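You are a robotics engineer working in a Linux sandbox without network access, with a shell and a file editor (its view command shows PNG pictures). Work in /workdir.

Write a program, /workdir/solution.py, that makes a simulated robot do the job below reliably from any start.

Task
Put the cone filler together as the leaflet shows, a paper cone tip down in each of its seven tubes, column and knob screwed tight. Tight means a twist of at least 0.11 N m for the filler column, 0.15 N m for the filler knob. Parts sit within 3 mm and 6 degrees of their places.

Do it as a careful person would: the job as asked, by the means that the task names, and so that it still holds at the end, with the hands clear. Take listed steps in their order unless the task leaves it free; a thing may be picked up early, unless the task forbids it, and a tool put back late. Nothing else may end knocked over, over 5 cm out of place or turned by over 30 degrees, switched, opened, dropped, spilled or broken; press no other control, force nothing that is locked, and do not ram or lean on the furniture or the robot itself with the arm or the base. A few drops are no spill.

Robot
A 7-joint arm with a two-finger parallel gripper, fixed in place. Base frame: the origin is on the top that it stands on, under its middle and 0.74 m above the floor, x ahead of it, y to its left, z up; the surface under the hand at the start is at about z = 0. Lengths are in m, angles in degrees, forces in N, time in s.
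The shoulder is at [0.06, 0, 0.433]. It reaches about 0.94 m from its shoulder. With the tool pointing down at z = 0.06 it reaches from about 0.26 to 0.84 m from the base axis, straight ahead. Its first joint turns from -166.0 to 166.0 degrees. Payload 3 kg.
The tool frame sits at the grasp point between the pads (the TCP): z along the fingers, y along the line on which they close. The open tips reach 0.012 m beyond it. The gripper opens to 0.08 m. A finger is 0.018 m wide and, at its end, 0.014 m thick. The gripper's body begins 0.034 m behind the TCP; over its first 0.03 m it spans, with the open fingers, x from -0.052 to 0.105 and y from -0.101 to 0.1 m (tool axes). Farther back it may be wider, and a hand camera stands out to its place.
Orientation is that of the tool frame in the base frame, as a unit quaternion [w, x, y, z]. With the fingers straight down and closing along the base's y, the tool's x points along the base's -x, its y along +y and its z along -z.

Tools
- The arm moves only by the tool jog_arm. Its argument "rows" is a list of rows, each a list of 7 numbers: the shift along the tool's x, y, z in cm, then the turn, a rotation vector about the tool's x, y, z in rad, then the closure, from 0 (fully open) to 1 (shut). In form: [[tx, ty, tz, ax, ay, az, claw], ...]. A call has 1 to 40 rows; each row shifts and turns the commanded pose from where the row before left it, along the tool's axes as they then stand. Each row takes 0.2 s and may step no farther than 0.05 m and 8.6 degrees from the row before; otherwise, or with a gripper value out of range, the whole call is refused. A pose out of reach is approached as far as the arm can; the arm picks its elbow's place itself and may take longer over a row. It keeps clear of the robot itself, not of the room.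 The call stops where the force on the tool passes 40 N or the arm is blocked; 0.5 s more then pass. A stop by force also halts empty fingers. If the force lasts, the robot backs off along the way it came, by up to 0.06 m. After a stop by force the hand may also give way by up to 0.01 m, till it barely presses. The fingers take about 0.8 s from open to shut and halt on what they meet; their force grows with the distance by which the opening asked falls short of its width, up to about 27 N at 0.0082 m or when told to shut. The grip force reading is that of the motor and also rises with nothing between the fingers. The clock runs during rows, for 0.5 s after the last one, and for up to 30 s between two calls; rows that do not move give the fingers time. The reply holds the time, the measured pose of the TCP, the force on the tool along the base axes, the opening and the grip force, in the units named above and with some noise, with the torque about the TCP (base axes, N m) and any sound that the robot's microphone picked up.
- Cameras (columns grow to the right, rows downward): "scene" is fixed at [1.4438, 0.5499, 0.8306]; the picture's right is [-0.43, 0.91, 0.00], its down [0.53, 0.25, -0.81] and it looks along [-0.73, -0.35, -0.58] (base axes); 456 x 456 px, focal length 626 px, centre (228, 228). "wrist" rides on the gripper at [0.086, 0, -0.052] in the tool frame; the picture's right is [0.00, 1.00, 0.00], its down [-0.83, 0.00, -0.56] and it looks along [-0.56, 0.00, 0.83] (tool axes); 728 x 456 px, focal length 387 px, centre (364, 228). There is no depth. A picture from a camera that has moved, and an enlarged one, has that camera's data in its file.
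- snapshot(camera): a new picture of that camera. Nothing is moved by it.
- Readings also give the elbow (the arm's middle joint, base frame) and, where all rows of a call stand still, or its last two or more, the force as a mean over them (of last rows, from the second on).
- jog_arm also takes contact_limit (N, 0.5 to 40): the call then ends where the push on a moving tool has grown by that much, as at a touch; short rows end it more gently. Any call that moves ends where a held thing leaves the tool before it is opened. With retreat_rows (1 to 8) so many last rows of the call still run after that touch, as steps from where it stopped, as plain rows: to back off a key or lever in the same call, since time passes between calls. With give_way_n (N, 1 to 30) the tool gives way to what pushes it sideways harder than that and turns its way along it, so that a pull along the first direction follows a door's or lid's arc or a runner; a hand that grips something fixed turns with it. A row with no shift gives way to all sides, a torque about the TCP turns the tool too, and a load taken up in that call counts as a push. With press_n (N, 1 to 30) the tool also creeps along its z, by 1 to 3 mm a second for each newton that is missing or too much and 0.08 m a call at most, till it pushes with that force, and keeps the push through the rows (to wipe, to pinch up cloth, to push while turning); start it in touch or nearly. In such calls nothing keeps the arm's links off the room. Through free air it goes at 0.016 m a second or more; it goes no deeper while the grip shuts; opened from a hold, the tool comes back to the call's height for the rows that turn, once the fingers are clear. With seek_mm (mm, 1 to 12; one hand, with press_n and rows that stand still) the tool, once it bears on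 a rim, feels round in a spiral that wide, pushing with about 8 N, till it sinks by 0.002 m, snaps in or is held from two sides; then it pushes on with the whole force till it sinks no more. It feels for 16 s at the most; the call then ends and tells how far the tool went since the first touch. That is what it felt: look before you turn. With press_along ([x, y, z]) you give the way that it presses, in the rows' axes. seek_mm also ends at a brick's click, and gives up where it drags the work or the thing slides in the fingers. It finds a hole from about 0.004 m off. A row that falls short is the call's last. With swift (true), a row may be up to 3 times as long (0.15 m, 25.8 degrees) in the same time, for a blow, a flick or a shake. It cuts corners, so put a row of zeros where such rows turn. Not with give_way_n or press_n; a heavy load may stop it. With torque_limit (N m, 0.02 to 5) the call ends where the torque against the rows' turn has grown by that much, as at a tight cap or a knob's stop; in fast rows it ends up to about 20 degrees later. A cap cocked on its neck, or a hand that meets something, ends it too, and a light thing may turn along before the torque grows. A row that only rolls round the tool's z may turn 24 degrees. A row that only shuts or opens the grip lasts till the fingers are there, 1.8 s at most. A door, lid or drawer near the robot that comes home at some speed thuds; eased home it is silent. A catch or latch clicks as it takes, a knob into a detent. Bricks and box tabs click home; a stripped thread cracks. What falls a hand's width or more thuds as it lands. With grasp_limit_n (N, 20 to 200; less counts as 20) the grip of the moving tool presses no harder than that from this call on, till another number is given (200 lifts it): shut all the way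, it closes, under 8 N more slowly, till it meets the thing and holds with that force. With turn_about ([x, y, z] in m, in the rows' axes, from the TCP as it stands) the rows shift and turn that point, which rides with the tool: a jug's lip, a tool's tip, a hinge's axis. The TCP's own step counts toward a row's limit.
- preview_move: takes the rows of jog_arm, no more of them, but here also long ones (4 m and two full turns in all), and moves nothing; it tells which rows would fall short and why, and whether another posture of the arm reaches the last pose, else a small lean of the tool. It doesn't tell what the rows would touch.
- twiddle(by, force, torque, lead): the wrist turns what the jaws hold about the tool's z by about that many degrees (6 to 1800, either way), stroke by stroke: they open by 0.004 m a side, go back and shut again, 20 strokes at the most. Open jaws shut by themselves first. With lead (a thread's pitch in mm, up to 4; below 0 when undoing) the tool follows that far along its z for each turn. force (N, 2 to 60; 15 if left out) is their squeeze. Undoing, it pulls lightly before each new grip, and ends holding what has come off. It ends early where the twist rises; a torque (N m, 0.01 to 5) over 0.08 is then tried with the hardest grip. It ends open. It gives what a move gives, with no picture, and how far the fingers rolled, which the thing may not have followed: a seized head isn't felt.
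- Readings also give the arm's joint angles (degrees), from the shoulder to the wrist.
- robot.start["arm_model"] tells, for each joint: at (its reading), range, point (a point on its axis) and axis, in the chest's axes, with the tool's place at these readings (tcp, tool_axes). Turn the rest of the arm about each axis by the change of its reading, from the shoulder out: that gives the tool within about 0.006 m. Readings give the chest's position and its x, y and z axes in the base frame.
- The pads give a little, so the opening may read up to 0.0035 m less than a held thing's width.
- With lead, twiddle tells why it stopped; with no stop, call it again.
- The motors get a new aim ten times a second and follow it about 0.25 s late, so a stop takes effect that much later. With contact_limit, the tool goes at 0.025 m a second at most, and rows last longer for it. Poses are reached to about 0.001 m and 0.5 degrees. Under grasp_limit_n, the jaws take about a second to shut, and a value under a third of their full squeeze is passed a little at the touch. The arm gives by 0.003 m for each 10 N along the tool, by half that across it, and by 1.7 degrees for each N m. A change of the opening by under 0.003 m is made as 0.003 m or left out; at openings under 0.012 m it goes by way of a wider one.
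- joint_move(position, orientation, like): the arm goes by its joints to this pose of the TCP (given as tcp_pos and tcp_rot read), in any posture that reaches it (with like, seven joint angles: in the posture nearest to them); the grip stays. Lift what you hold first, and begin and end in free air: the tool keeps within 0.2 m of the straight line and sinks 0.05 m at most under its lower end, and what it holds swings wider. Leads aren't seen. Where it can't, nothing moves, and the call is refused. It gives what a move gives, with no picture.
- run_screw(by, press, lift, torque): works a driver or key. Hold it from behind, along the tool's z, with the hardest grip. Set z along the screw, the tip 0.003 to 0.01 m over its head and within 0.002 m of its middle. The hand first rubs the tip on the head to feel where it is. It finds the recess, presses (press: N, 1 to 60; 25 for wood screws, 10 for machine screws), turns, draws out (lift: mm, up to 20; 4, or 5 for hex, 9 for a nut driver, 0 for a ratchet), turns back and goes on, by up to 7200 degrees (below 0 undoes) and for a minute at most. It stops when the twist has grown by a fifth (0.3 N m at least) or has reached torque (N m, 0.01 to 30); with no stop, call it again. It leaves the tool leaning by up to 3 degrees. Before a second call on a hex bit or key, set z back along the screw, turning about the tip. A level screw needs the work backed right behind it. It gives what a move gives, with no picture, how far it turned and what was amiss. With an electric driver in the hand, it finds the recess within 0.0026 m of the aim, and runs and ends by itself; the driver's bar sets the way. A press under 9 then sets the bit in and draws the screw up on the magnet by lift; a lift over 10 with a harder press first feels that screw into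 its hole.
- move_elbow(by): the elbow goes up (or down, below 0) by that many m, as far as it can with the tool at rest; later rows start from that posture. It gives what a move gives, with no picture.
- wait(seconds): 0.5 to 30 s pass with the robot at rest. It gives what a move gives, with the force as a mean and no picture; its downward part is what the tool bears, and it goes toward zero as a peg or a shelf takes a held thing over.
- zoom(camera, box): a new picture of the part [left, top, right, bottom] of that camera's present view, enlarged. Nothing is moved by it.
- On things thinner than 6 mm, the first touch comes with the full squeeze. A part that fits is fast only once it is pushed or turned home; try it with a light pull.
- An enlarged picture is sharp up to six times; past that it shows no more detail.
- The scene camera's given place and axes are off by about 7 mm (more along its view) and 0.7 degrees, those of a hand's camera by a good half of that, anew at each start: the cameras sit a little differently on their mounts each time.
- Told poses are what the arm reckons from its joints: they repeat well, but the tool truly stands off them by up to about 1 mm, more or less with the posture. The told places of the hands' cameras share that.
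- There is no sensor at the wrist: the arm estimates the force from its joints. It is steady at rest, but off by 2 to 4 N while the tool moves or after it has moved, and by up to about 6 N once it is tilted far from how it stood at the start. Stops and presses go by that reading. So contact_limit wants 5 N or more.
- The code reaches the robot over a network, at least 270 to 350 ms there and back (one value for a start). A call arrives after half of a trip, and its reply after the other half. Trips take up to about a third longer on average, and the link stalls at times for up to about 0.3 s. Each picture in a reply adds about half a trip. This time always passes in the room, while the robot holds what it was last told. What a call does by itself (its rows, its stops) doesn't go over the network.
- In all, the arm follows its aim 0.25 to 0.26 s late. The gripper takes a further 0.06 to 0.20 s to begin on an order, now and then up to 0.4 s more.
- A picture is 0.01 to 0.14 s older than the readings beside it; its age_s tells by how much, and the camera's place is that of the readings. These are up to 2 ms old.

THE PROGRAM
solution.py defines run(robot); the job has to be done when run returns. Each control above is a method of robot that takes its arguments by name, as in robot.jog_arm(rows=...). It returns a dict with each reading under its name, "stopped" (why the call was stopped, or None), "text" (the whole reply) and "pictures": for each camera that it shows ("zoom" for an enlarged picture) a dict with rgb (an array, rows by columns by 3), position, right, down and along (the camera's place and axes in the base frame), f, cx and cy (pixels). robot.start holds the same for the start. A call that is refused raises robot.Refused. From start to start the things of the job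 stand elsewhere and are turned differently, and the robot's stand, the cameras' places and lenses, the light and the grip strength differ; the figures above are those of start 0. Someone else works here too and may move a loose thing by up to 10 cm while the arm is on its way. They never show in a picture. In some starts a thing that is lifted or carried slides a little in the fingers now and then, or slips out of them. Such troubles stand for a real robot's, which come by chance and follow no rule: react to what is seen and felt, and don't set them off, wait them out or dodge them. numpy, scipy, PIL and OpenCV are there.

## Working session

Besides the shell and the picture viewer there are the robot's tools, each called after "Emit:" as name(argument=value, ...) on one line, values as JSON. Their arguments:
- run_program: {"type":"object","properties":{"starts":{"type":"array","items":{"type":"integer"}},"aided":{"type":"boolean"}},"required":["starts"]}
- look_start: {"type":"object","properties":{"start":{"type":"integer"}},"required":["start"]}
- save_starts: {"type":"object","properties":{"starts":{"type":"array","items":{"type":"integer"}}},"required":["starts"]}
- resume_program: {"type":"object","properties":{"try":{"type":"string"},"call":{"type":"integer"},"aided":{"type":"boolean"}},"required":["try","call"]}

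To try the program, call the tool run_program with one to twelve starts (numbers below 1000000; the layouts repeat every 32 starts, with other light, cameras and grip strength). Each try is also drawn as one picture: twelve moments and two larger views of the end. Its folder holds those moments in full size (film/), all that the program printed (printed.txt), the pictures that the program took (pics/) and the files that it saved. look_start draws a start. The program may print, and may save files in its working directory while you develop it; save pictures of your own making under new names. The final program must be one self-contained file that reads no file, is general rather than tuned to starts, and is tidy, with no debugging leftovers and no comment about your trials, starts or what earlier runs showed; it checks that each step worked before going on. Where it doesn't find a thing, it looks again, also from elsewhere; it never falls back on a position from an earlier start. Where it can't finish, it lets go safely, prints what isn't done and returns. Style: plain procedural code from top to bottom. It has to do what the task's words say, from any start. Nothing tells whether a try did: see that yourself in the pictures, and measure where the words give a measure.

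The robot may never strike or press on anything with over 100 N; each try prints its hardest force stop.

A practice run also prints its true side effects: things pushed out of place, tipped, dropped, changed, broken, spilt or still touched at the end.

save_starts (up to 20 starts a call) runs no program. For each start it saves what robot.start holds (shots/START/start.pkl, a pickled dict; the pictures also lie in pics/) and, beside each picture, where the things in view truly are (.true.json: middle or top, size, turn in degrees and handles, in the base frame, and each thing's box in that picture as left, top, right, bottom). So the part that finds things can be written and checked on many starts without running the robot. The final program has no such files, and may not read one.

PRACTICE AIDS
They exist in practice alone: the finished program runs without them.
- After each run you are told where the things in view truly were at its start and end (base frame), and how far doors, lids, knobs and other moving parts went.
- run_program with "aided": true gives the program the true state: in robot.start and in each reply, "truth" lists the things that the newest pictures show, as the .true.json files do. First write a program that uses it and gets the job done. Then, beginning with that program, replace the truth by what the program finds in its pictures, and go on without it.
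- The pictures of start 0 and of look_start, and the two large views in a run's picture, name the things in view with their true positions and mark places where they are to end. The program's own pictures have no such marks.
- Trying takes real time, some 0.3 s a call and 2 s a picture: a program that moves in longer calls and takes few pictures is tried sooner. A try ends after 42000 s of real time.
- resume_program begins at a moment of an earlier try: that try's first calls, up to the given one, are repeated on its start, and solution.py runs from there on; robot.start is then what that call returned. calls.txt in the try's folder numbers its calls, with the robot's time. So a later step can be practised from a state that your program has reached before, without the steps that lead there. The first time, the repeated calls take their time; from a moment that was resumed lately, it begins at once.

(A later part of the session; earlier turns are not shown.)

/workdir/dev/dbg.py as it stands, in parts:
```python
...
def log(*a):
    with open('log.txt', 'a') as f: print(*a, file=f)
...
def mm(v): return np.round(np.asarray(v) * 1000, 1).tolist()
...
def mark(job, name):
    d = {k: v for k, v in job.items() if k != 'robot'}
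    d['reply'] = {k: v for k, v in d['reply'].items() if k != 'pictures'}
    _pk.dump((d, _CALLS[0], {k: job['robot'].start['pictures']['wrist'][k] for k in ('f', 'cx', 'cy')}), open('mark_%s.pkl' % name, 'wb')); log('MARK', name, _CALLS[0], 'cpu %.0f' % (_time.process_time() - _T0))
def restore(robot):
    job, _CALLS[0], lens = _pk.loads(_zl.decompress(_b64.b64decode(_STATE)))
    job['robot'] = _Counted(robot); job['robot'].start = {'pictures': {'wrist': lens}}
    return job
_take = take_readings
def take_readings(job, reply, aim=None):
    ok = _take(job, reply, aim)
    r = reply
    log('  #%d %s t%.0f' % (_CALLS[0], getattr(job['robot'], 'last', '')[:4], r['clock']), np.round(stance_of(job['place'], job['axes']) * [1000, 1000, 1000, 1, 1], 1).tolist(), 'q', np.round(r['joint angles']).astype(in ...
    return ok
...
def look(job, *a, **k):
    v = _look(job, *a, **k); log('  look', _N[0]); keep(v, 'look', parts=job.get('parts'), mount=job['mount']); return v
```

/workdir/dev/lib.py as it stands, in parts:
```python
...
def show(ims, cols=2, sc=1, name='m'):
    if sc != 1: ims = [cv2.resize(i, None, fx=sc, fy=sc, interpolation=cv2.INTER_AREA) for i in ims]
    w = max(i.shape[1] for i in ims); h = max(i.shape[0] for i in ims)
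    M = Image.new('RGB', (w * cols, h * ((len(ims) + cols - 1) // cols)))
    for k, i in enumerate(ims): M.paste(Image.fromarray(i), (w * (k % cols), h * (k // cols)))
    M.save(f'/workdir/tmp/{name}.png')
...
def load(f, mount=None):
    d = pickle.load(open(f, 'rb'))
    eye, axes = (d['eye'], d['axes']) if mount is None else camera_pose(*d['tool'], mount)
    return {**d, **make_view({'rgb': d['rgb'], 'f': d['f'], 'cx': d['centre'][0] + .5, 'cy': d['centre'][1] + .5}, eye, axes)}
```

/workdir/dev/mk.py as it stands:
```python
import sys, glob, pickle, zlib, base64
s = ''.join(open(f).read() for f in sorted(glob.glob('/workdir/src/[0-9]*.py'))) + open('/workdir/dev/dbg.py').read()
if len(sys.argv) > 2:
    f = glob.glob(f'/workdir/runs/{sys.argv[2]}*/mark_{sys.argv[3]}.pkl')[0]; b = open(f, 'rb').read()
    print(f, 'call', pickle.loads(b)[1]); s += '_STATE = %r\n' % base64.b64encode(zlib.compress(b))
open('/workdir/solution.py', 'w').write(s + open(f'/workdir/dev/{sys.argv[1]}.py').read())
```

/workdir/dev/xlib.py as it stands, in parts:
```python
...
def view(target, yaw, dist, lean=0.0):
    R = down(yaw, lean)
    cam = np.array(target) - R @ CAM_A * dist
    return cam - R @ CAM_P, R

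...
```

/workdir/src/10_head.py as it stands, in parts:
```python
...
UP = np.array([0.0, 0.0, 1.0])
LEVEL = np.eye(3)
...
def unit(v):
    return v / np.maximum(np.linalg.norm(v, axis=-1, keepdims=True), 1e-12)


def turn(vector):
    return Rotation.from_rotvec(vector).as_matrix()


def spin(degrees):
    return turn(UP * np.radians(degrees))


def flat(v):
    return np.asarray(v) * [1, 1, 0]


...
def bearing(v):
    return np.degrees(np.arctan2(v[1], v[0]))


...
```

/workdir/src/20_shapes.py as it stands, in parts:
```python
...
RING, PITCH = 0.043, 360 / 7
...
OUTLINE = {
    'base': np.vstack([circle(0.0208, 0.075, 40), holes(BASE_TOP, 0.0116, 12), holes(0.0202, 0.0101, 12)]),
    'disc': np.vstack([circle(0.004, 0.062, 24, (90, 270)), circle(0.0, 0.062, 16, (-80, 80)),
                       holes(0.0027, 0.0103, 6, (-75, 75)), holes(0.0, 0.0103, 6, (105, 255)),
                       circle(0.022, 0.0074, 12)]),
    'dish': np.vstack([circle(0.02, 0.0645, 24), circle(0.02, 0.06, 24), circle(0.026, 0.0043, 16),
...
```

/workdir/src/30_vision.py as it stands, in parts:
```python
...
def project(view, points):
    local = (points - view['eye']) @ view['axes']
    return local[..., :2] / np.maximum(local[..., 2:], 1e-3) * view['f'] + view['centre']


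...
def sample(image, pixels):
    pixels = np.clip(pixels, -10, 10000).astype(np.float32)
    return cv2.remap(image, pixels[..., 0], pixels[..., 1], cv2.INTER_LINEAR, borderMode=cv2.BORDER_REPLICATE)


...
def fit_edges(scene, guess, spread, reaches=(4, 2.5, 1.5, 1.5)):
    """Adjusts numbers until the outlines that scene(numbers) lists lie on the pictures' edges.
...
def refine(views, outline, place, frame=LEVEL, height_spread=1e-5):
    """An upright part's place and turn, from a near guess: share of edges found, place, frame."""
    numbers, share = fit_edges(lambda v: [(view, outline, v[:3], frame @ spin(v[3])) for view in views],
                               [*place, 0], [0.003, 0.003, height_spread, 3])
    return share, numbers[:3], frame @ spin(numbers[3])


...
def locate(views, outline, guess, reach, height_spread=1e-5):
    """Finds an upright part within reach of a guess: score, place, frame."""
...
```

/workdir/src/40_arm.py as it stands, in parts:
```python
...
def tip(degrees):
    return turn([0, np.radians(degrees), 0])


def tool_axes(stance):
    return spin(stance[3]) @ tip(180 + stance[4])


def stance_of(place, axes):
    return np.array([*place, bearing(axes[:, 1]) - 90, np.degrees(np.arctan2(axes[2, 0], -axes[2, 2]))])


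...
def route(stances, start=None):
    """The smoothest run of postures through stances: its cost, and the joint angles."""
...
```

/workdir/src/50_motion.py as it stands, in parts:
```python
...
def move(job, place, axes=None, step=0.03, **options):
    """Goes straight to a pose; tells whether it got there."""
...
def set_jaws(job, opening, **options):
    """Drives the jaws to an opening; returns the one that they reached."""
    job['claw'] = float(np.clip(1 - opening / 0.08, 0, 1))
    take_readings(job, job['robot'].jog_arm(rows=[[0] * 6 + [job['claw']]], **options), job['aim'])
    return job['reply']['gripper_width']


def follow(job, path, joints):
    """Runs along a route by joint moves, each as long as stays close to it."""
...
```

Emit:
resume_program(try="009_start1", call=58)

```text
start 1: the program ran to its end; ended at 122 s after 16 calls; force stops 0; side effects: filler column is still touched; picture: runs/011_start1/film.png
truly, at the start (base frame, m): filler base middle [0.07, -0.529, 0.017], turned 13.0 degrees; guide disc middle [-0.017, -0.754, 0.011], turned -25.0 degrees; cone tube middle [0.196, -0.81, 0.059], turned 98.0 degrees; paper cone middle [0.254, -0.393, 0.061], turned 92.0 degrees; cone tube middle [0.19, -0.768, 0.059], turned 98.0 degrees; paper cone middle [0.252, -0.351, 0.061], turned 92.0 degrees; cone tube middle [0.184, -0.726, 0.059], turned 98.0 degrees; paper cone middle [0.25, -0.309, 0.061], turned 92.0 degrees; cone tube middle [0.179, -0.685, 0.059], turned 98.0 degrees; paper cone middle [0.249, -0.267, 0.061], turned 92.0 degrees; cone tube middle [0.143, -0.796, 0.059], turned 98.0 degrees; paper cone middle [0.203, -0.374, 0.061], turned 92.0 degrees; cone tube middle [0.138, -0.754, 0.059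], turned 98.0 degrees; paper cone middle [0.201, -0.332, 0.061], turned 92.0 degrees; cone tube middle [0.132, -0.712, 0.059], turned 98.0 degrees; paper cone middle [0.2, -0.29, 0.061], turned 92.0 degrees
truly, at the end (base frame, m): filler base middle [0.07, -0.529, 0.017], turned 13.0 degrees; guide disc middle [-0.017, -0.754, 0.011], turned -25.0 degrees; cone tube middle [0.196, -0.81, 0.059], turned 98.0 degrees; paper cone middle [0.254, -0.393, 0.061], turned 92.0 degrees; cone tube middle [0.19, -0.768, 0.059], turned 98.0 degrees; paper cone middle [0.252, -0.351, 0.061], turned 92.0 degrees; cone tube middle [0.184, -0.726, 0.059], turned 98.0 degrees; paper cone middle [0.25, -0.309, 0.061], turned 92.0 degrees; cone tube middle [0.179, -0.685, 0.059], turned 98.0 degrees; paper cone middle [0.249, -0.267, 0.061], turned 92.0 degrees; cone tube middle [0.143, -0.796, 0.059], turned 98.0 degrees; paper cone middle [0.203, -0.374, 0.061], turned 92.0 degrees; cone tube middle [0.138, -0.754, 0.059], turned 98.0 degrees; paper cone middle [0.201, -0.332, 0.061], turned 92.0 degrees; cone tube middle [0.132, -0.712, 0.059], turned 98.0 degrees; paper cone middle [0.2, -0.29, 0.061], turned 92.0 degrees
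```

```bash
cd /workdir && cat > dev/v.py <<'EOF'
import sys
from lib import *
fs=sorted(glob.glob(f'/workdir/runs/{sys.argv[1]}*/*look.pkl')); idx=eval(sys.argv[2]) if len(sys.argv)>2 else range(len(fs))
show([pickle.load(open(fs[i],'rb'))['rgb'] for i in idx], int(sys.argv[3]) if len(sys.argv)>3 else 2, float(sys.argv[4]) if len(sys.argv)>4 else 1)
EOF
cat runs/011*/log.txt | cut -c1-250; cd dev; python3 v.py 011 "[2,3,4,5]"
```

```text
  #59 jog_ t106 [249.9, -520.2, 179.0, -69.8, 0.1] q [-71, 25, 1, 126, -1, 29, 1] F [0.8, 1.4, 0.6] M [-0.2, 0.16, 0.06] w 0.0302 0.2  
  look 0
0.7113050331235913 [249.8, -519.7, 9.4]
  #61 jog_ t108 [250.0, -519.9, 155.6, -69.8, 0.1] q [-71, 28, 1, 126, -1, 26, 1] F [-0.5, 0.2, 1.5] M [-0.19, -0.02, -0.04] w 0.0302 0.1  
  look 1
0.7470269441590204 [249.6, -520.0, 10.0]
  #63 jog_ t110 [249.8, -520.2, 112.2, -69.8, 0.1] q [-70, 35, 0, 124, -1, 22, 1] F [-1.0, -0.3, 0.4] M [-0.02, 0.02, -0.06] w 0.0302 0.0  
  #64 jog_ t112 [249.7, -520.6, 105.7, -69.8, 0.1] q [-70, 36, 0, 123, -1, 21, 1] F [1.9, 1.0, 0.9] M [-0.09, 0.21, 0.03] w 0.0302 0.0 NOT stopped in row 6: the force on the tool changed by as much as was asked; the commanded pose now lies on the row
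  look 2
MARK down 65 cpu 0
  #66 jog_ t114 [249.6, -520.5, 107.4, -69.8, 0.1] q [-70, 35, 0, 123, -1, 21, 1] F [0.4, 1.8, -0.3] M [-0.27, 0.06, -0.02] w 0.0302 0.1  
  #67 jog_ t115 [249.6, -520.4, 107.3, -69.8, 0.1] q [-70, 35, 0, 123, -1, 21, 1] F [0.3, 1.8, -0.4] M [-0.26, 0.08, -0.01] w 0.0132 34.6  
  look 3
  #69 jog_ t117 [249.1, -519.9, 136.7, -69.8, 0.1] q [-70, 31, 0, 125, -1, 24, 0] F [0.4, -1.4, -3.1] M [0.21, 0.01, -0.05] w 0.0132 34.4  
  look 4
  #71 join t119 [249.9, -520.7, 207.2, -69.8, 0.1] q [-70, 22, 0, 126, 0, 32, 0] F [0.4, -0.2, -5.2] M [-0.09, 0.01, -0.09] w 0.0132 35.0  
  #72 join t120 [70.1, -530.6, 207.6, -89.0, 0.0] q [-87, 19, -2, 131, 1, 30, -1] F [1.8, 1.2, -2.6] M [-0.12, 0.2, -0.15] w 0.013 35.1  
  #73 join t122 [70.3, -530.3, 152.1, -88.9, 0.0] q [-86, 26, -2, 130, 2, 23, -1] F [0.8, 0.2, -1.1] M [-0.02, 0.1, 0.01] w 0.013 34.4  
  look 5
MARK above 74 cpu 0
```

View /workdir/tmp/m.png

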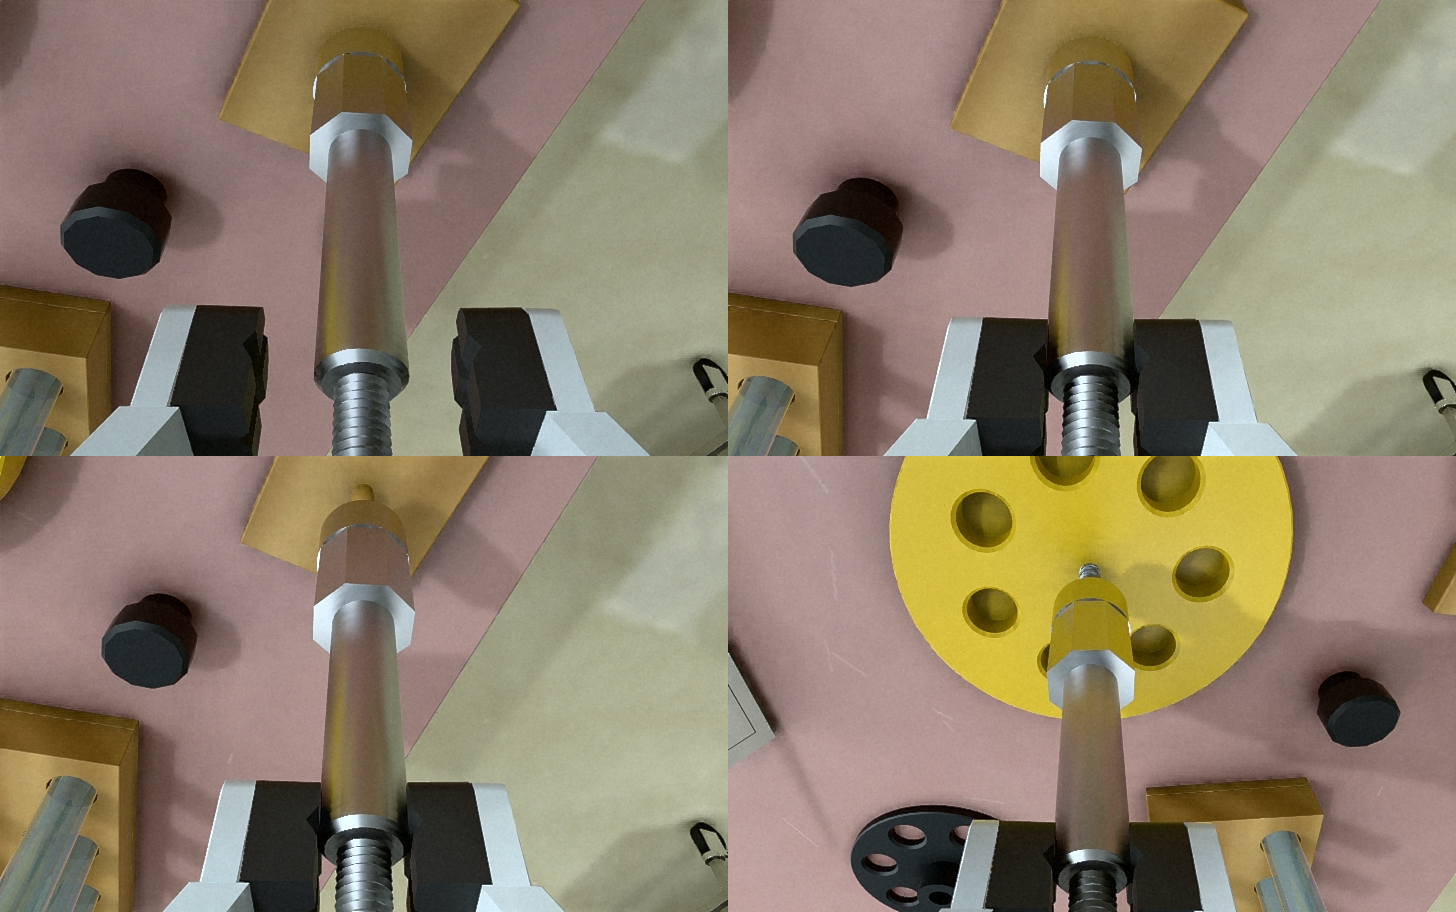

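```bash
cd /workdir && cat >> src/70_work.py <<'EOF'


def held_pose(job, tool=None):
    """Place and frame of the part in the hand."""
    place, axes = tool or (job['place'], job['axes'])
    return place + axes @ job['held']['offset'], axes @ job['held']['turn']


def fit_held(job, view):
    held = job['held']
    place, axes = view['tool']

    def pose(v):
        swing = turn(v[3:6])
        return v[:3] + swing @ held['offset'], swing @ held['turn']

    def scene(v):
        offset, frame = pose(v)
        return [(view, OUTLINE[held['kind']], place + axes @ offset, axes @ frame)]

    v, share = fit_edges(scene, np.zeros(6), [0.002, 0.0005, 0.002, 0.005, 0.03, 0.01], (6, 4, 2.5, 1.5))
    held['offset'], held['turn'] = pose(v)
    log('held', mm(v[:3]), np.degrees(v[3:]).round(2), round(share, 2), 'offset', mm(held['offset']))
    return share
EOF
cat > dev/x8.py <<'EOF'
def run(robot):
    job = restore(robot); robot = job['robot']
    part = next(p for p in job['parts'] if p['kind'] == 'column'); base = job['parts'][0]
    part.update(state='held', offset=np.array([0, 0, 0.0973]), turn=tip(180)); job['held'] = part
    v = look(job, job['place'] - UP * .06, 1.3)
    fit_held(job, v)
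    sc, p, F = locate([v], OUTLINE['base'], base['place'], 0.004, 0.001); log(sc, mm(p), mm(base['place']))
    foot, _ = held_pose(job, v['tool'])
    move(job, job['place'] + p + UP * 0.038 - foot)
    v = look(job, job['place'] - UP * .06, 1.3)
    fit_held(job, v)
    sc, p, F = locate([v], OUTLINE['base'], base['place'], 0.004, 0.001); log(sc, mm(p), mm(held_pose(job, v['tool'])[0]))
    move(job, job['aim'][0] - UP * 0.018, step=0.002, contact_limit=6)
    log('foot', mm(held_pose(job)[0]))
    look(job, job['place'] - UP * .06, 1.3)
    mark(job, 'on')
    r = robot.twiddle(by=720, force=15, torque=0.2, lead=1.25); take_readings(job, r)
    look(job, job['place'] - UP * .06, 1.3)
    mark(job, 'tw')
EOF
python3 dev/mk.py x8 011 above
```

```text
/workdir/runs/011_start1/mark_above.pkl call 74
```

Emit:
resume_program(try="011_start1", call=74)

```text
start 1: the program ran to its end; ended at 178 s after 7 calls; force stops 0; side effects: filler column is still touched; picture: runs/012_start1/film.png
truly, at the start (base frame, m): filler base middle [0.07, -0.529, 0.017], turned 13.0 degrees; guide disc middle [-0.017, -0.754, 0.011], turned -25.0 degrees; cone tube middle [0.196, -0.81, 0.059], turned 98.0 degrees; paper cone middle [0.254, -0.393, 0.061], turned 92.0 degrees; cone tube middle [0.19, -0.768, 0.059], turned 98.0 degrees; paper cone middle [0.252, -0.351, 0.061], turned 92.0 degrees; cone tube middle [0.184, -0.726, 0.059], turned 98.0 degrees; paper cone middle [0.25, -0.309, 0.061], turned 92.0 degrees; cone tube middle [0.179, -0.685, 0.059], turned 98.0 degrees; paper cone middle [0.249, -0.267, 0.061], turned 92.0 degrees; cone tube middle [0.143, -0.796, 0.059], turned 98.0 degrees; paper cone middle [0.203, -0.374, 0.061],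 turned 92.0 degrees; cone tube middle [0.138, -0.754, 0.059], turned 98.0 degrees; paper cone middle [0.201, -0.332, 0.061], turned 92.0 degrees; cone tube middle [0.132, -0.712, 0.059], turned 98.0 degrees; paper cone middle [0.2, -0.29, 0.061], turned 92.0 degrees
truly, at the end (base frame, m): filler base middle [0.07, -0.529, 0.017], turned 13.0 degrees; guide disc middle [-0.017, -0.754, 0.011], turned -25.0 degrees; cone tube middle [0.196, -0.81, 0.059], turned 98.0 degrees; paper cone middle [0.254, -0.393, 0.061], turned 92.0 degrees; cone tube middle [0.19, -0.768, 0.059], turned 98.0 degrees; paper cone middle [0.252, -0.351, 0.061], turned 92.0 degrees; cone tube middle [0.184, -0.726, 0.059], turned 98.0 degrees; paper cone middle [0.25, -0.309, 0.061], turned 92.0 degrees; cone tube middle [0.179, -0.685, 0.059], turned 98.0 degrees; paper cone middle [0.249, -0.267, 0.061], turned 92.0 degrees; cone tube middle [0.143, -0.796, 0.059], turned 98.0 degrees; paper cone middle [0.203, -0.374, 0.061], turned 92.0 degrees; cone tube middle [0.138, -0.754, 0.059], turned 98.0 degrees; paper cone middle [0.201, -0.332, 0.061], turned 92.0 degrees; cone tube middle [0.132, -0.712, 0.059], turned 98.0 degrees; paper cone middle [0.2, -0.29, 0.061], turned 92.0 degrees
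```

```bash
cd /workdir && cat runs/012*/log.txt | cut -c1-800; cd dev; python3 v.py 012 "[1,2,3]" 3 0.66
```

```text
  look 0
held [0.3, -0.4, -0.1] [-0.36  0.98  0.01] 0.78 offset [2.0, 0.2, 97.2]
0.8227772629097461 [70.3, -530.6, 0.2] [70.2, -530.4, 0.1]
  #76 jog_ t124 [70.7, -531.8, 135.2, -88.9, 0.1] q [-86, 29, -2, 129, 2, 22, -2] F [0.1, 0.1, -1.8] M [0.03, -0.03, 0.0] w 0.0132 34.7  
  look 1
held [0.0, -0.0, -0.0] [-0.09 -0.05  0.01] 0.78 offset [2.0, 0.4, 97.2]
0.8490407625772218 [70.6, -530.4, 0.2] [70.9, -529.7, 38.0]
  #78 jog_ t127 [70.3, -531.6, 124.6, -88.9, 0.2] q [-86, 31, -2, 129, 3, 21, -2] F [1.0, 2.1, -0.3] M [0.11, -0.02, -0.15] w 0.0132 35.1 NOT stopped in row 7: the force on the tool changed by as much as was asked; the commanded pose now lies on the row's line, as far along as the tool got
foot [70.5, -529.2, 27.4]
  look 2
MARK on 79 cpu 0
  TEXT twiddle clock: 176.9 | tcp_pos: [0.0699, -0.5297, 0.1206] | tcp_rot: [-0.003, 0.704, 0.71, 0.002] | contact_force: [-1.6, 0.3, -0.8] | mean force: [-1.58, 0.35, -0.76] | moment: [-0.18, -0.17, -0.16] | gripper_width: 0.0225 | finger_force: 0.0 | joint angles: [-70.7, 32.7, -15.5, 128.0, 22.2, 22.3, -15.2] | elbow: [0.1179, -0.231, 0.6558] | chest position: [0.0001, 0.0, 0.433] | chest axes: [[1.0, 0.0, 0.0], [0.0, 1.0, 0.0], [0.0, 0.0, 1.0]] | fingers rolled: 720.0 | strokes: 6
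  #80 twid t177 [69.9, -529.7, 120.6, -89.5, 0.4] q [-71, 33, -16, 128, 22, 22, -15] F [-1.6, 0.3, -0.8] M [-0.18, -0.17, -0.16] w 0.0225 0.0 NOT 
  look 3
MARK tw 81 cpu 0
```

View /workdir/tmp/m.png

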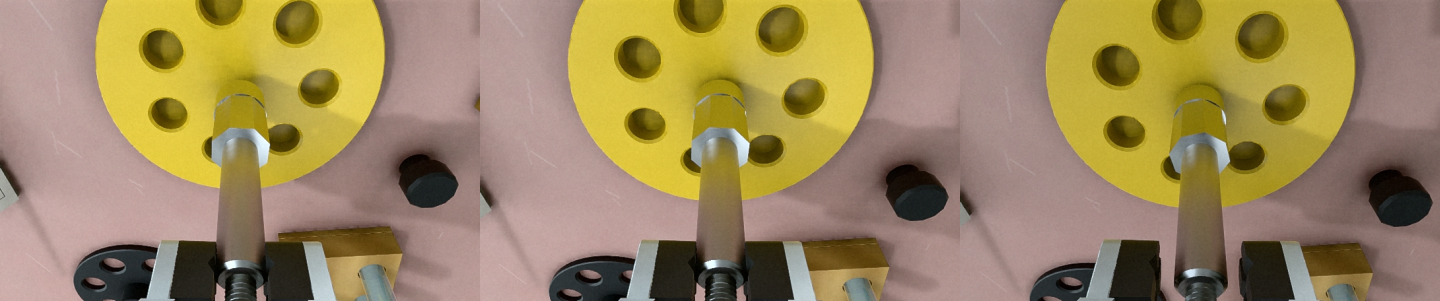

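```bash
cd /workdir && cat > dev/x9.py <<'EOF'
def run(robot):
    job = restore(robot); robot = job['robot']
    base = job['parts'][0]
    def meas():
        v = look(job, job['place'] - UP * .06, 1.3)
        sc, p, F = locate([v], OUTLINE['base'], base['place'], 0.004, 0.001)
        s2, c, _ = refine([v], OUTLINE['column'], flat(p) + UP * (job['place'][2] - 0.096), LEVEL, 0.003)
        log('base', round(sc, 2), mm(p), round(bearing(F[:, 0]) % PITCH, 1), 'col', round(s2, 2), mm(c))
    meas()
    for k in range(3):
        r = robot.twiddle(by=600, force=15, torque=0.2, lead=1.25); take_readings(job, r)
        meas()
        mark(job, 'tw%d' % k)
EOF
python3 dev/mk.py x9 012 tw; sed -i "s/r\['text'\]\[:700\].replace('\\\\n', ' | ')/' | '.join(l for l in r['text'].split('\\\\n') if l.split(':')[0] not in ('clock','tcp_pos','tcp_rot','contact_force','moment','gripper_width','finger_force','joint angles','elbow','chest position','chest axes'))/" dev/dbg.py; grep TEXT dev/dbg.py;  python3 dev/mk.py x9 012 tw
```

```text
/workdir/runs/012_start1/mark_tw.pkl call 81
            if n in ('twiddle',) or k.get('seek_mm') or 'ound' in r['text'] or 'heard' in r['text']: log('  TEXT', n, ' | '.join(l for l in r['text'].split('\n') if l.split(':')[0] not in ('clock','tcp_pos','tcp_rot','contact_force','moment','gripper_width','finger_force','joint angles','elbow','chest position','chest axes')))
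/workdir/runs/012_start1/mark_tw.pkl call 81
```

Emit:
resume_program(try="012_start1", call=81)

```text
start 1: the program ran to its end; ended at 315 s after 7 calls; force stops 0; side effects: none; picture: runs/013_start1/film.png
truly, at the start (base frame, m): filler base middle [0.07, -0.529, 0.017], turned 13.0 degrees; guide disc middle [-0.017, -0.754, 0.011], turned -25.0 degrees; cone tube middle [0.196, -0.81, 0.059], turned 98.0 degrees; paper cone middle [0.254, -0.393, 0.061], turned 92.0 degrees; cone tube middle [0.19, -0.768, 0.059], turned 98.0 degrees; paper cone middle [0.252, -0.351, 0.061], turned 92.0 degrees; cone tube middle [0.184, -0.726, 0.059], turned 98.0 degrees; paper cone middle [0.25, -0.309, 0.061], turned 92.0 degrees; cone tube middle [0.179, -0.685, 0.059], turned 98.0 degrees; paper cone middle [0.249, -0.267, 0.061], turned 92.0 degrees; cone tube middle [0.143, -0.796, 0.059], turned 98.0 degrees; paper cone middle [0.203, -0.374, 0.061], turned 92.0 degrees; cone tube middle [0.138, -0.754, 0.059], turned 98.0 degrees; paper cone middle [0.201, -0.332, 0.061], turned 92.0 degrees; cone tube middle [0.132, -0.712, 0.059], turned 98.0 degrees; paper cone middle [0.2, -0.29, 0.061], turned 92.0 degrees
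truly, at the end (base frame, m): filler base middle [0.07, -0.529, 0.017], turned 13.0 degrees; guide disc middle [-0.017, -0.754, 0.011], turned -25.0 degrees; cone tube middle [0.196, -0.81, 0.059], turned 98.0 degrees; paper cone middle [0.254, -0.393, 0.061], turned 92.0 degrees; cone tube middle [0.19, -0.768, 0.059], turned 98.0 degrees; paper cone middle [0.252, -0.351, 0.061], turned 92.0 degrees; cone tube middle [0.184, -0.726, 0.059], turned 98.0 degrees; paper cone middle [0.25, -0.309, 0.061], turned 92.0 degrees; cone tube middle [0.179, -0.685, 0.059], turned 98.0 degrees; paper cone middle [0.249, -0.267, 0.061], turned 92.0 degrees; cone tube middle [0.143, -0.796, 0.059], turned 98.0 degrees; paper cone middle [0.203, -0.374, 0.061], turned 92.0 degrees; cone tube middle [0.138, -0.754, 0.059], turned 98.0 degrees; paper cone middle [0.201, -0.332, 0.061], turned 92.0 degrees; cone tube middle [0.132, -0.712, 0.059], turned 98.0 degrees; paper cone middle [0.2, -0.29, 0.061], turned 92.0 degrees
```

```bash
cd /workdir && cat runs/013*/log.txt | cut -c1-500
```

```text
  look 0
base 0.84 [70.0, -530.1, 0.2] 51.4 col 0.92 [69.6, -529.3, 26.1]
  TEXT twiddle mean force: [-0.47, 0.22, -0.01] | fingers rolled: 600.0 | strokes: 5
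  #83 twid t217 [69.9, -530.0, 118.6, -149.3, -0.2] q [-54, 38, -31, 126, 41, 27, 32] F [-0.5, 0.2, 0.1] M [-0.09, -0.08, -0.08] w 0.0225 0.1 NOT 
  look 1
base 0.82 [69.9, -530.0, 0.1] 51.3 col 0.81 [69.6, -529.7, 22.7]
MARK tw0 84 cpu 0
  TEXT twiddle mean force: [0.33, 0.98, -1.07] | fingers rolled: 600.0 | strokes: 4
  #85 twid t260 [69.7, -529.8, 118.8, -209.4, -0.8] q [-43, 43, -41, 124, 54, 33, 85] F [0.2, 0.5, -1.3] M [-0.07, -0.04, -0.15] w 0.0223 0.1 NOT 
  look 2
base 0.8 [69.9, -529.9, -0.1] 51.4 col 0.83 [70.6, -529.8, 23.5]
MARK tw1 86 cpu 1
  TEXT twiddle mean force: [0.86, 0.25, -1.1] | fingers rolled: 600.0 | strokes: 5
  #87 twid t314 [70.0, -529.8, 118.5, -89.7, 0.9] q [-64, 35, -22, 127, 31, 25, -21] F [0.8, 0.3, -1.1] M [-0.14, 0.06, -0.14] w 0.0223 0.2 NOT 
  look 3
base 0.84 [70.0, -530.2, 0.1] 51.3 col 0.9 [69.6, -529.2, 23.7]
MARK tw2 88 cpu 1
```

```bash
cd /workdir && cat >> dev/dbg.py <<'EOF'
def poly_angle(v, c, z, R, n):
    # yaw of an n-gon with corner radius R at height z over c
    best = []
    for a0 in np.arange(0, 360 / n, 0.5):
        P = np.array([c + spin(a0 + 360 / n * k) @ [R, 0, z] for k in range(n + 1)])
        u = project(v, P); t = np.linspace(.15, .85, 8)[:, None, None]
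        px = u[:-1] * (1 - t) + u[1:] * t; d = unit(u[1:] - u[:-1]); nn = d[:, ::-1] * [1, -1]
        f = sample(v['field'], px)
        best.append((f[..., 0] * (nn[:, 0] ** 2 - nn[:, 1] ** 2) + f[..., 1] * 2 * nn[:, 0] * nn[:, 1]).mean())
    return np.argmax(best) * 0.5, round(float(max(best)), 2)
EOF
cat > dev/x9.py <<'EOF'
def run(robot):
    job = restore(robot); robot = job['robot']
    base = job['parts'][0]
    def meas():
        v = look(job, job['place'] - UP * .06, 1.3)
        sc, p, F = locate([v], OUTLINE['base'], base['place'], 0.004, 0.001)
        s2, c, _ = refine([v], OUTLINE['column'], flat(p) + UP * 0.0225, LEVEL, 0.003)
        log('base', round(sc, 2), mm(p), round(bearing(F[:, 0]) % PITCH, 1), 'col', round(s2, 2), mm(c), poly_angle(v, c, 0.04, 0.0121, 8))
    s = np.array([0.0699, -0.5299, 0.1205, -50, 0])
    move(job, job['place'] + UP * 0.002)
    follow(job, [stance_of(*job['aim']), s], [job['reply']['joint angles'], route([s])[1][0]])
    set_jaws(job, 0); meas()
    for k in range(10):
        s[3] -= 3 if k < 6 else 8
        move(job, s[:3], tool_axes(s))
        r = robot.wait(seconds=0.5); log('   M', r['moment'], r['contact_force'])
        if k % 2: meas()
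    set_jaws(job, 0.022);  meas()
    mark(job, 'hard')
EOF
python3 dev/mk.py x9 013 tw2
```

```text
/workdir/runs/013_start1/mark_tw2.pkl call 88
```

Emit:
resume_program(try="013_start1", call=88)

```text
start 1: the program ran to its end; ended at 353 s after 31 calls; force stops 0; side effects: none; picture: runs/014_start1/film.png
truly, at the start (base frame, m): filler base middle [0.07, -0.529, 0.017], turned 13.0 degrees; guide disc middle [-0.017, -0.754, 0.011], turned -25.0 degrees; cone tube middle [0.196, -0.81, 0.059], turned 98.0 degrees; paper cone middle [0.254, -0.393, 0.061], turned 92.0 degrees; cone tube middle [0.19, -0.768, 0.059], turned 98.0 degrees; paper cone middle [0.252, -0.351, 0.061], turned 92.0 degrees; cone tube middle [0.184, -0.726, 0.059], turned 98.0 degrees; paper cone middle [0.25, -0.309, 0.061], turned 92.0 degrees; cone tube middle [0.179, -0.685, 0.059], turned 98.0 degrees; paper cone middle [0.249, -0.267, 0.061], turned 92.0 degrees; cone tube middle [0.143, -0.796, 0.059], turned 98.0 degrees; paper cone middle [0.203, -0.374, 0.061], turned 92.0 degrees; cone tube middle [0.138, -0.754, 0.059], turned 98.0 degrees; paper cone middle [0.201, -0.332, 0.061], turned 92.0 degrees; cone tube middle [0.132, -0.712, 0.059], turned 98.0 degrees; paper cone middle [0.2, -0.29, 0.061], turned 92.0 degrees
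truly, at the end (base frame, m): filler base middle [0.07, -0.529, 0.017], turned 13.0 degrees; guide disc middle [-0.017, -0.754, 0.011], turned -25.0 degrees; cone tube middle [0.196, -0.81, 0.059], turned 98.0 degrees; paper cone middle [0.254, -0.393, 0.061], turned 92.0 degrees; cone tube middle [0.19, -0.768, 0.059], turned 98.0 degrees; paper cone middle [0.252, -0.351, 0.061], turned 92.0 degrees; cone tube middle [0.184, -0.726, 0.059], turned 98.0 degrees; paper cone middle [0.25, -0.309, 0.061], turned 92.0 degrees; cone tube middle [0.179, -0.685, 0.059], turned 98.0 degrees; paper cone middle [0.249, -0.267, 0.061], turned 92.0 degrees; cone tube middle [0.143, -0.796, 0.059], turned 98.0 degrees; paper cone middle [0.203, -0.374, 0.061], turned 92.0 degrees; cone tube middle [0.138, -0.754, 0.059], turned 98.0 degrees; paper cone middle [0.201, -0.332, 0.061], turned 92.0 degrees; cone tube middle [0.132, -0.712, 0.059], turned 98.0 degrees; paper cone middle [0.2, -0.29, 0.061], turned 92.0 degrees
```

```bash
cd /workdir && cat runs/014*/log.txt | cut -c1-300
```

```text
  #89 jog_ t317 [70.0, -529.8, 119.6, -89.7, 0.9] q [-63, 34, -22, 127, 31, 25, -21] F [0.7, -1.3, -4.2] M [-0.11, 0.12, -0.18] w 0.0132 34.7  
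  #90 join t319 [70.0, -529.8, 119.9, -49.9, 0.1] q [-88, 31, -1, 129, 1, 20, -40] F [0.1, -2.2, -1.6] M [0.11, -0.21, -0.2] w 0.0132 35.0  
  #91 jog_ t321 [70.1, -529.7, 119.9, -49.9, -0.0] q [-88, 31, -1, 129, 1, 20, -40] F [-0.4, -2.1, -1.7] M [0.1, -0.22, -0.19] w 0.0132 34.9  
  look 0
base 0.8 [70.4, -530.3, 0.4] 51.4 col 0.72 [70.4, -530.7, 21.7] (np.float64(23.5), 0.72)
  #93 jog_ t323 [70.1, -529.7, 119.9, -53.0, -0.1] q [-87, 31, -2, 129, 2, 20, -37] F [0.6, -0.9, -3.3] M [-0.17, -0.09, -0.11] w 0.0132 34.6  
   M [-0.16, -0.09, -0.13] [0.5, -0.5, -3.7]
  #95 jog_ t325 [70.1, -529.8, 119.9, -55.9, 0.1] q [-86, 31, -2, 129, 3, 20, -35] F [-0.9, -1.3, -4.4] M [-0.04, -0.17, -0.03] w 0.0132 34.8  
   M [-0.05, -0.17, -0.03] [-0.4, -1.4, -4.5]
  look 1
base 0.78 [70.3, -530.4, 0.4] 51.4 col 0.7 [70.4, -530.9, 21.6] (np.float64(16.0), 0.7)
  #98 jog_ t328 [70.1, -529.8, 119.9, -59.1, 0.2] q [-86, 31, -3, 129, 4, 20, -33] F [-0.5, -0.8, -4.5] M [-0.15, -0.29, -0.09] w 0.0132 35.0  
   M [-0.15, -0.27, -0.1] [-1.1, -0.9, -4.6]
  #100 jog_ t331 [70.1, -529.7, 119.8, -62.3, 0.1] q [-85, 31, -3, 129, 5, 20, -30] F [-1.3, 0.1, -4.2] M [-0.25, -0.22, -0.16] w 0.0132 34.5  
   M [-0.26, -0.2, -0.16] [-1.0, 0.2, -4.3]
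  look 2
base 0.81 [70.3, -530.3, 0.3] 51.4 col 0.73 [70.1, -530.4, 22.2] (np.float64(11.5), 0.71)
  #103 jog_ t334 [70.1, -529.7, 119.8, -64.9, 0.1] q [-84, 31, -4, 129, 6, 20, -28] F [-0.4, -0.8, -4.5] M [-0.14, -0.06, -0.12] w 0.0132 34.9  
   M [-0.13, -0.08, -0.16] [-0.1, -0.7, -4.5]
  #105 jog_ t336 [70.1, -529.7, 119.8, -68.1, 0.1] q [-84, 31, -4, 129, 7, 20, -26] F [0.2, -0.3, -4.7] M [-0.21, -0.12, -0.13] w 0.0132 34.9  
   M [-0.2, -0.13, -0.15] [-0.3, -0.3, -4.8]
  look 3
base 0.82 [70.3, -530.3, 0.3] 51.4 col 0.77 [69.6, -529.4, 23.8] (np.float64(2.0), 0.72)
  #108 jog_ t340 [70.1, -529.7, 119.8, -75.8, 0.2] q [-82, 32, -6, 129, 9, 20, -19] F [-1.0, -1.2, -6.0] M [0.0, -0.07, -0.18] w 0.0132 34.8  
   M [0.02, -0.05, -0.16] [-0.6, -0.7, -5.4]
  #110 jog_ t342 [70.1, -529.7, 119.9, -83.8, 0.2] q [-80, 32, -7, 129, 11, 20, -13] F [-0.5, -1.1, -5.3] M [-0.09, -0.09, -0.09] w 0.0132 35.1  
   M [-0.09, -0.1, -0.1] [-0.4, -1.1, -5.3]
  look 4
base 0.82 [70.2, -530.3, 0.3] 51.4 col 0.8 [69.9, -530.5, 21.9] (np.float64(38.5), 0.71)
  #113 jog_ t346 [70.1, -529.6, 119.9, -91.6, 0.2] q [-78, 32, -9, 129, 13, 21, -7] F [-0.3, -0.3, -4.4] M [-0.13, -0.09, -0.11] w 0.0132 35.1  
   M [-0.11, -0.09, -0.2] [-0.4, -0.6, -4.4]
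  #115 jog_ t348 [70.1, -529.6, 120.0, -99.8, 0.2] q [-77, 32, -10, 128, 16, 21, 0] F [-0.5, -1.6, -2.9] M [0.11, -0.15, -0.01] w 0.0132 34.9  
   M [0.12, -0.17, -0.03] [-0.7, -1.9, -3.0]
  look 5
base 0.83 [70.1, -530.2, 0.3] 51.4 col 0.81 [69.9, -529.3, 23.6] (np.float64(22.5), 0.73)
  #118 jog_ t353 [70.1, -529.7, 119.8, -99.8, 0.2] q [-77, 32, -10, 128, 16, 21, 0] F [0.3, -0.5, 0.8] M [0.03, -0.16, -0.2] w 0.0223 0.1  
  look 6
base 0.83 [70.2, -530.1, 0.0] 51.4 col 0.83 [69.9, -529.3, 23.3] (np.float64(22.5), 0.73)
MARK hard 119 cpu 1
```

```bash
cd /workdir && cat > dev/x9.py <<'EOF'
def run(robot):
    job = restore(robot); robot = job['robot']
    base = job['parts'][0]
    def meas():
        v = look(job, job['place'] - UP * .06, 1.3)
        sc, p, F = locate([v], OUTLINE['base'], base['place'], 0.004, 0.001)
        s2, c, _ = refine([v], OUTLINE['column'], flat(p) + UP * 0.0225, LEVEL, 0.003)
        log('base', round(sc, 2), mm(p), round(bearing(F[:, 0]) % PITCH, 1), 'col', round(s2, 2), mm(c), poly_angle(v, c, 0.04, 0.0121, 8))
    s = np.array([0.0701, -0.5299, 0.1205, -10, 0])
    follow(job, [stance_of(*job['aim']), s], [job['reply']['joint angles'], route([s])[1][0]])
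    look(job, base['place'] + UP * 0.022, 5)
    set_jaws(job, 0); meas()
    for k in range(10):
        s[3] -= 15
        move(job, s[:3], tool_axes(s), step=0.03)
        meas()
    set_jaws(job, 0.022);  meas()
    look(job, base['place'] + UP * 0.022, 5)
    mark(job, 'hard')
EOF
python3 dev/mk.py x9 014 hard
```

```text
/workdir/runs/014_start1/mark_hard.pkl call 119
```

Emit:
resume_program(try="014_start1", call=119)

```text
start 1: the program ran to its end; ended at 384 s after 27 calls; force stops 0; side effects: none; picture: runs/015_start1/film.png
truly, at the start (base frame, m): filler base middle [0.07, -0.529, 0.017], turned 13.0 degrees; guide disc middle [-0.017, -0.754, 0.011], turned -25.0 degrees; cone tube middle [0.196, -0.81, 0.059], turned 98.0 degrees; paper cone middle [0.254, -0.393, 0.061], turned 92.0 degrees; cone tube middle [0.19, -0.768, 0.059], turned 98.0 degrees; paper cone middle [0.252, -0.351, 0.061], turned 92.0 degrees; cone tube middle [0.184, -0.726, 0.059], turned 98.0 degrees; paper cone middle [0.25, -0.309, 0.061], turned 92.0 degrees; cone tube middle [0.179, -0.685, 0.059], turned 98.0 degrees; paper cone middle [0.249, -0.267, 0.061], turned 92.0 degrees; cone tube middle [0.143, -0.796, 0.059], turned 98.0 degrees; paper cone middle [0.203, -0.374, 0.061], turned 92.0 degrees; cone tube middle [0.138, -0.754, 0.059], turned 98.0 degrees; paper cone middle [0.201, -0.332, 0.061], turned 92.0 degrees; cone tube middle [0.132, -0.712, 0.059], turned 98.0 degrees; paper cone middle [0.2, -0.29, 0.061], turned 92.0 degrees
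truly, at the end (base frame, m): filler base middle [0.07, -0.529, 0.017], turned 13.0 degrees; guide disc middle [-0.017, -0.754, 0.011], turned -25.0 degrees; cone tube middle [0.196, -0.81, 0.059], turned 98.0 degrees; paper cone middle [0.254, -0.393, 0.061], turned 92.0 degrees; cone tube middle [0.19, -0.768, 0.059], turned 98.0 degrees; paper cone middle [0.252, -0.351, 0.061], turned 92.0 degrees; cone tube middle [0.184, -0.726, 0.059], turned 98.0 degrees; paper cone middle [0.25, -0.309, 0.061], turned 92.0 degrees; cone tube middle [0.179, -0.685, 0.059], turned 98.0 degrees; paper cone middle [0.249, -0.267, 0.061], turned 92.0 degrees; cone tube middle [0.143, -0.796, 0.059], turned 98.0 degrees; paper cone middle [0.203, -0.374, 0.061], turned 92.0 degrees; cone tube middle [0.138, -0.754, 0.059], turned 98.0 degrees; paper cone middle [0.201, -0.332, 0.061], turned 92.0 degrees; cone tube middle [0.132, -0.712, 0.059], turned 98.0 degrees; paper cone middle [0.2, -0.29, 0.061], turned 92.0 degrees
```

```bash
cd /workdir && grep -v look runs/015*/log.txt | cut -c1-200;  cd dev; python3 v.py 015 "[0,-1]" 2
```

```text
  #120 join t356 [70.2, -529.7, 120.4, -10.2, 0.3] q [-90, 31, 1, 129, -2, 20, -77] F [0.3, 0.6, -0.6] M [-0.08, 0.03, -0.2] w 0.0223 0.1  
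  #122 jog_ t358 [70.3, -529.9, 120.4, -9.8, 0.3] q [-90, 31, 1, 129, -2, 20, -78] F [-0.7, -1.1, -0.8] M [0.0, -0.03, -0.19] w 0.0132 35.1  
base 0.8 [70.5, -530.4, 0.6] 51.4 col 0.78 [71.2, -530.5, 21.4] (np.float64(25.0), 0.73)
  #124 jog_ t360 [70.3, -529.9, 120.4, -25.0, 0.1] q [-87, 31, -2, 129, 2, 20, -66] F [-0.8, 1.1, -0.1] M [-0.18, -0.1, -0.14] w 0.0132 34.9  
base 0.81 [70.4, -530.4, 0.6] 51.4 col 0.68 [70.5, -530.6, 22.2] (np.float64(17.5), 0.73)
  #126 jog_ t362 [69.9, -529.8, 120.4, -39.9, -0.0] q [-84, 31, -5, 129, 7, 20, -54] F [-0.1, 1.9, -0.4] M [-0.21, -0.12, -0.09] w 0.0132 35.6  
base 0.83 [70.3, -530.4, 0.6] 51.4 col 0.68 [70.4, -530.7, 21.9] (np.float64(19.0), 0.72)
  #128 jog_ t365 [70.3, -530.1, 120.4, -54.9, -0.2] q [-80, 32, -7, 129, 11, 20, -42] F [0.6, -1.3, -1.3] M [-0.03, -0.04, -0.11] w 0.0132 35.1  
base 0.79 [70.2, -530.3, 0.6] 51.4 col 0.77 [69.3, -529.6, 23.9] (np.float64(20.5), 0.73)
  #130 jog_ t367 [70.1, -529.9, 120.3, -69.9, -0.3] q [-77, 32, -10, 129, 16, 20, -30] F [-0.5, 1.2, -2.0] M [-0.14, -0.14, -0.12] w 0.0132 34.7  
base 0.8 [70.2, -530.3, 0.4] 51.4 col 0.77 [69.6, -529.5, 23.8] (np.float64(23.0), 0.71)
  #132 jog_ t369 [70.1, -530.3, 120.3, -84.7, 0.0] q [-74, 32, -13, 128, 19, 21, -18] F [-1.7, 0.7, -0.5] M [-0.11, -0.18, 0.13] w 0.0132 35.4  
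base 0.82 [70.1, -530.3, 0.5] 51.3 col 0.69 [69.6, -529.4, 23.8] (np.float64(20.5), 0.71)
  #134 jog_ t371 [70.0, -530.2, 120.3, -100.0, 0.0] q [-70, 33, -16, 128, 24, 22, -6] F [1.0, -0.5, 0.2] M [-0.06, 0.19, -0.02] w 0.0132 35.4  
base 0.83 [70.1, -530.2, 0.4] 51.4 col 0.76 [69.7, -530.2, 22.1] (np.float64(21.0), 0.73)
  #136 jog_ t373 [69.9, -530.3, 120.3, -114.7, -0.1] q [-67, 33, -18, 128, 27, 22, 6] F [0.4, 0.1, 0.9] M [0.02, 0.01, -0.12] w 0.0132 34.8  
base 0.82 [70.1, -530.2, 0.4] 51.4 col 0.75 [70.2, -529.0, 24.0] (np.float64(22.0), 0.71)
  #138 jog_ t376 [70.0, -529.8, 120.3, -129.8, -0.2] q [-64, 34, -21, 128, 31, 23, 19] F [0.2, 0.1, 1.2] M [-0.06, -0.1, -0.13] w 0.0132 34.7  
base 0.83 [69.9, -530.1, 0.4] 51.4 col 0.78 [69.4, -530.0, 22.1] (np.float64(20.0), 0.75)
  #140 jog_ t378 [70.4, -529.5, 120.3, -144.8, -0.1] q [-61, 35, -24, 127, 35, 24, 32] F [0.7, 0.3, -0.7] M [-0.05, -0.05, 0.04] w 0.0132 34.8  
base 0.83 [69.9, -530.0, 0.4] 51.3 col 0.71 [70.5, -529.0, 24.0] (np.float64(22.0), 0.71)
  #142 jog_ t380 [70.3, -529.7, 120.3, -159.7, -0.1] q [-58, 36, -27, 127, 38, 25, 44] F [0.1, -2.0, -1.4] M [0.0, -0.11, 0.01] w 0.0132 34.7  
base 0.83 [69.9, -530.0, 0.3] 51.4 col 0.68 [69.7, -529.6, 22.4] (np.float64(18.0), 0.71)
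  #144 jog_ t382 [70.3, -529.6, 120.2, -160.2, -0.1] q [-58, 36, -27, 127, 38, 25, 45] F [0.0, -1.5, -1.8] M [-0.02, -0.1, -0.11] w 0.0223 0.1  
base 0.83 [70.0, -530.0, 0.3] 51.4 col 0.81 [70.6, -529.2, 23.8] (np.float64(22.5), 0.69)
MARK hard 146 cpu 3
```

View /workdir/tmp/m.png

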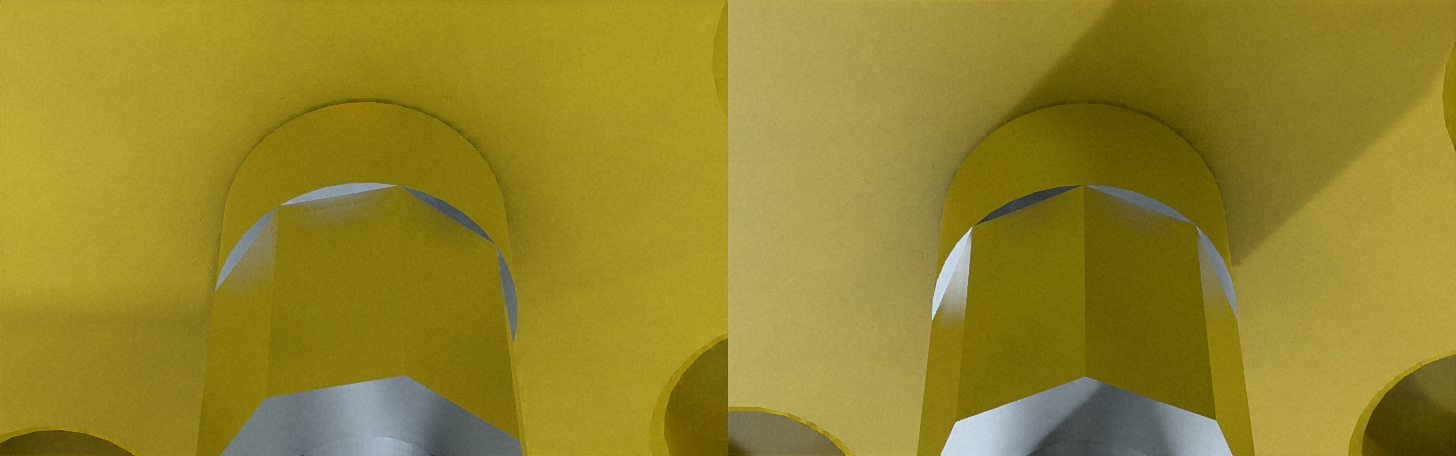

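```bash
cd /workdir && cat > dev/x9.py <<'EOF'
def run(robot):
    job = restore(robot); robot = job['robot']
    s = np.array([0.0701, -0.5299, 0.1200, -60, 0]); q = route([s])[1][0]
    for grip in (0.022, 0.0):
        for lim in (0.05, 0.1, 0.15, 0.2, 0.3):
            set_jaws(job, 0.022)
            follow(job, [stance_of(*job['aim']), s], [job['reply']['joint angles'], q])
            if not grip: set_jaws(job, grip)
            r = robot.jog_arm(rows=[[0, 0, 0, 0, 0, np.radians(2), job['claw']]] * 20, torque_limit=lim); _take(job, r)
            log('RES', grip, lim, round(stance_of(job['place'], job['axes'])[3] + 60, 1), r['moment'], r['stopped'])
    set_jaws(job, 0.022)
    mark(job, 'hard')
EOF
python3 dev/mk.py x9 015 hard
```

```text
/workdir/runs/015_start1/mark_hard.pkl call 146
```

Emit:
resume_program(try="015_start1", call=146)

```text
start 1: the program ran to its end; ended at 453 s after 36 calls; force stops 0; side effects: none; picture: runs/016_start1/film.png
truly, at the start (base frame, m): filler base middle [0.07, -0.529, 0.017], turned 13.0 degrees; guide disc middle [-0.017, -0.754, 0.011], turned -25.0 degrees; cone tube middle [0.196, -0.81, 0.059], turned 98.0 degrees; paper cone middle [0.254, -0.393, 0.061], turned 92.0 degrees; cone tube middle [0.19, -0.768, 0.059], turned 98.0 degrees; paper cone middle [0.252, -0.351, 0.061], turned 92.0 degrees; cone tube middle [0.184, -0.726, 0.059], turned 98.0 degrees; paper cone middle [0.25, -0.309, 0.061], turned 92.0 degrees; cone tube middle [0.179, -0.685, 0.059], turned 98.0 degrees; paper cone middle [0.249, -0.267, 0.061], turned 92.0 degrees; cone tube middle [0.143, -0.796, 0.059], turned 98.0 degrees; paper cone middle [0.203, -0.374, 0.061], turned 92.0 degrees; cone tube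 middle [0.138, -0.754, 0.059], turned 98.0 degrees; paper cone middle [0.201, -0.332, 0.061], turned 92.0 degrees; cone tube middle [0.132, -0.712, 0.059], turned 98.0 degrees; paper cone middle [0.2, -0.29, 0.061], turned 92.0 degrees
truly, at the end (base frame, m): filler base middle [0.07, -0.529, 0.017], turned 13.0 degrees; guide disc middle [-0.017, -0.754, 0.011], turned -25.0 degrees; cone tube middle [0.196, -0.81, 0.059], turned 98.0 degrees; paper cone middle [0.254, -0.393, 0.061], turned 92.0 degrees; cone tube middle [0.19, -0.768, 0.059], turned 98.0 degrees; paper cone middle [0.252, -0.351, 0.061], turned 92.0 degrees; cone tube middle [0.184, -0.726, 0.059], turned 98.0 degrees; paper cone middle [0.25, -0.309, 0.061], turned 92.0 degrees; cone tube middle [0.179, -0.685, 0.059], turned 98.0 degrees; paper cone middle [0.249, -0.267, 0.061], turned 92.0 degrees; cone tube middle [0.143, -0.796, 0.059], turned 98.0 degrees; paper cone middle [0.203, -0.374, 0.061], turned 92.0 degrees; cone tube middle [0.138, -0.754, 0.059], turned 98.0 degrees; paper cone middle [0.201, -0.332, 0.061], turned 92.0 degrees; cone tube middle [0.132, -0.712, 0.059], turned 98.0 degrees; paper cone middle [0.2, -0.29, 0.061], turned 92.0 degrees
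```

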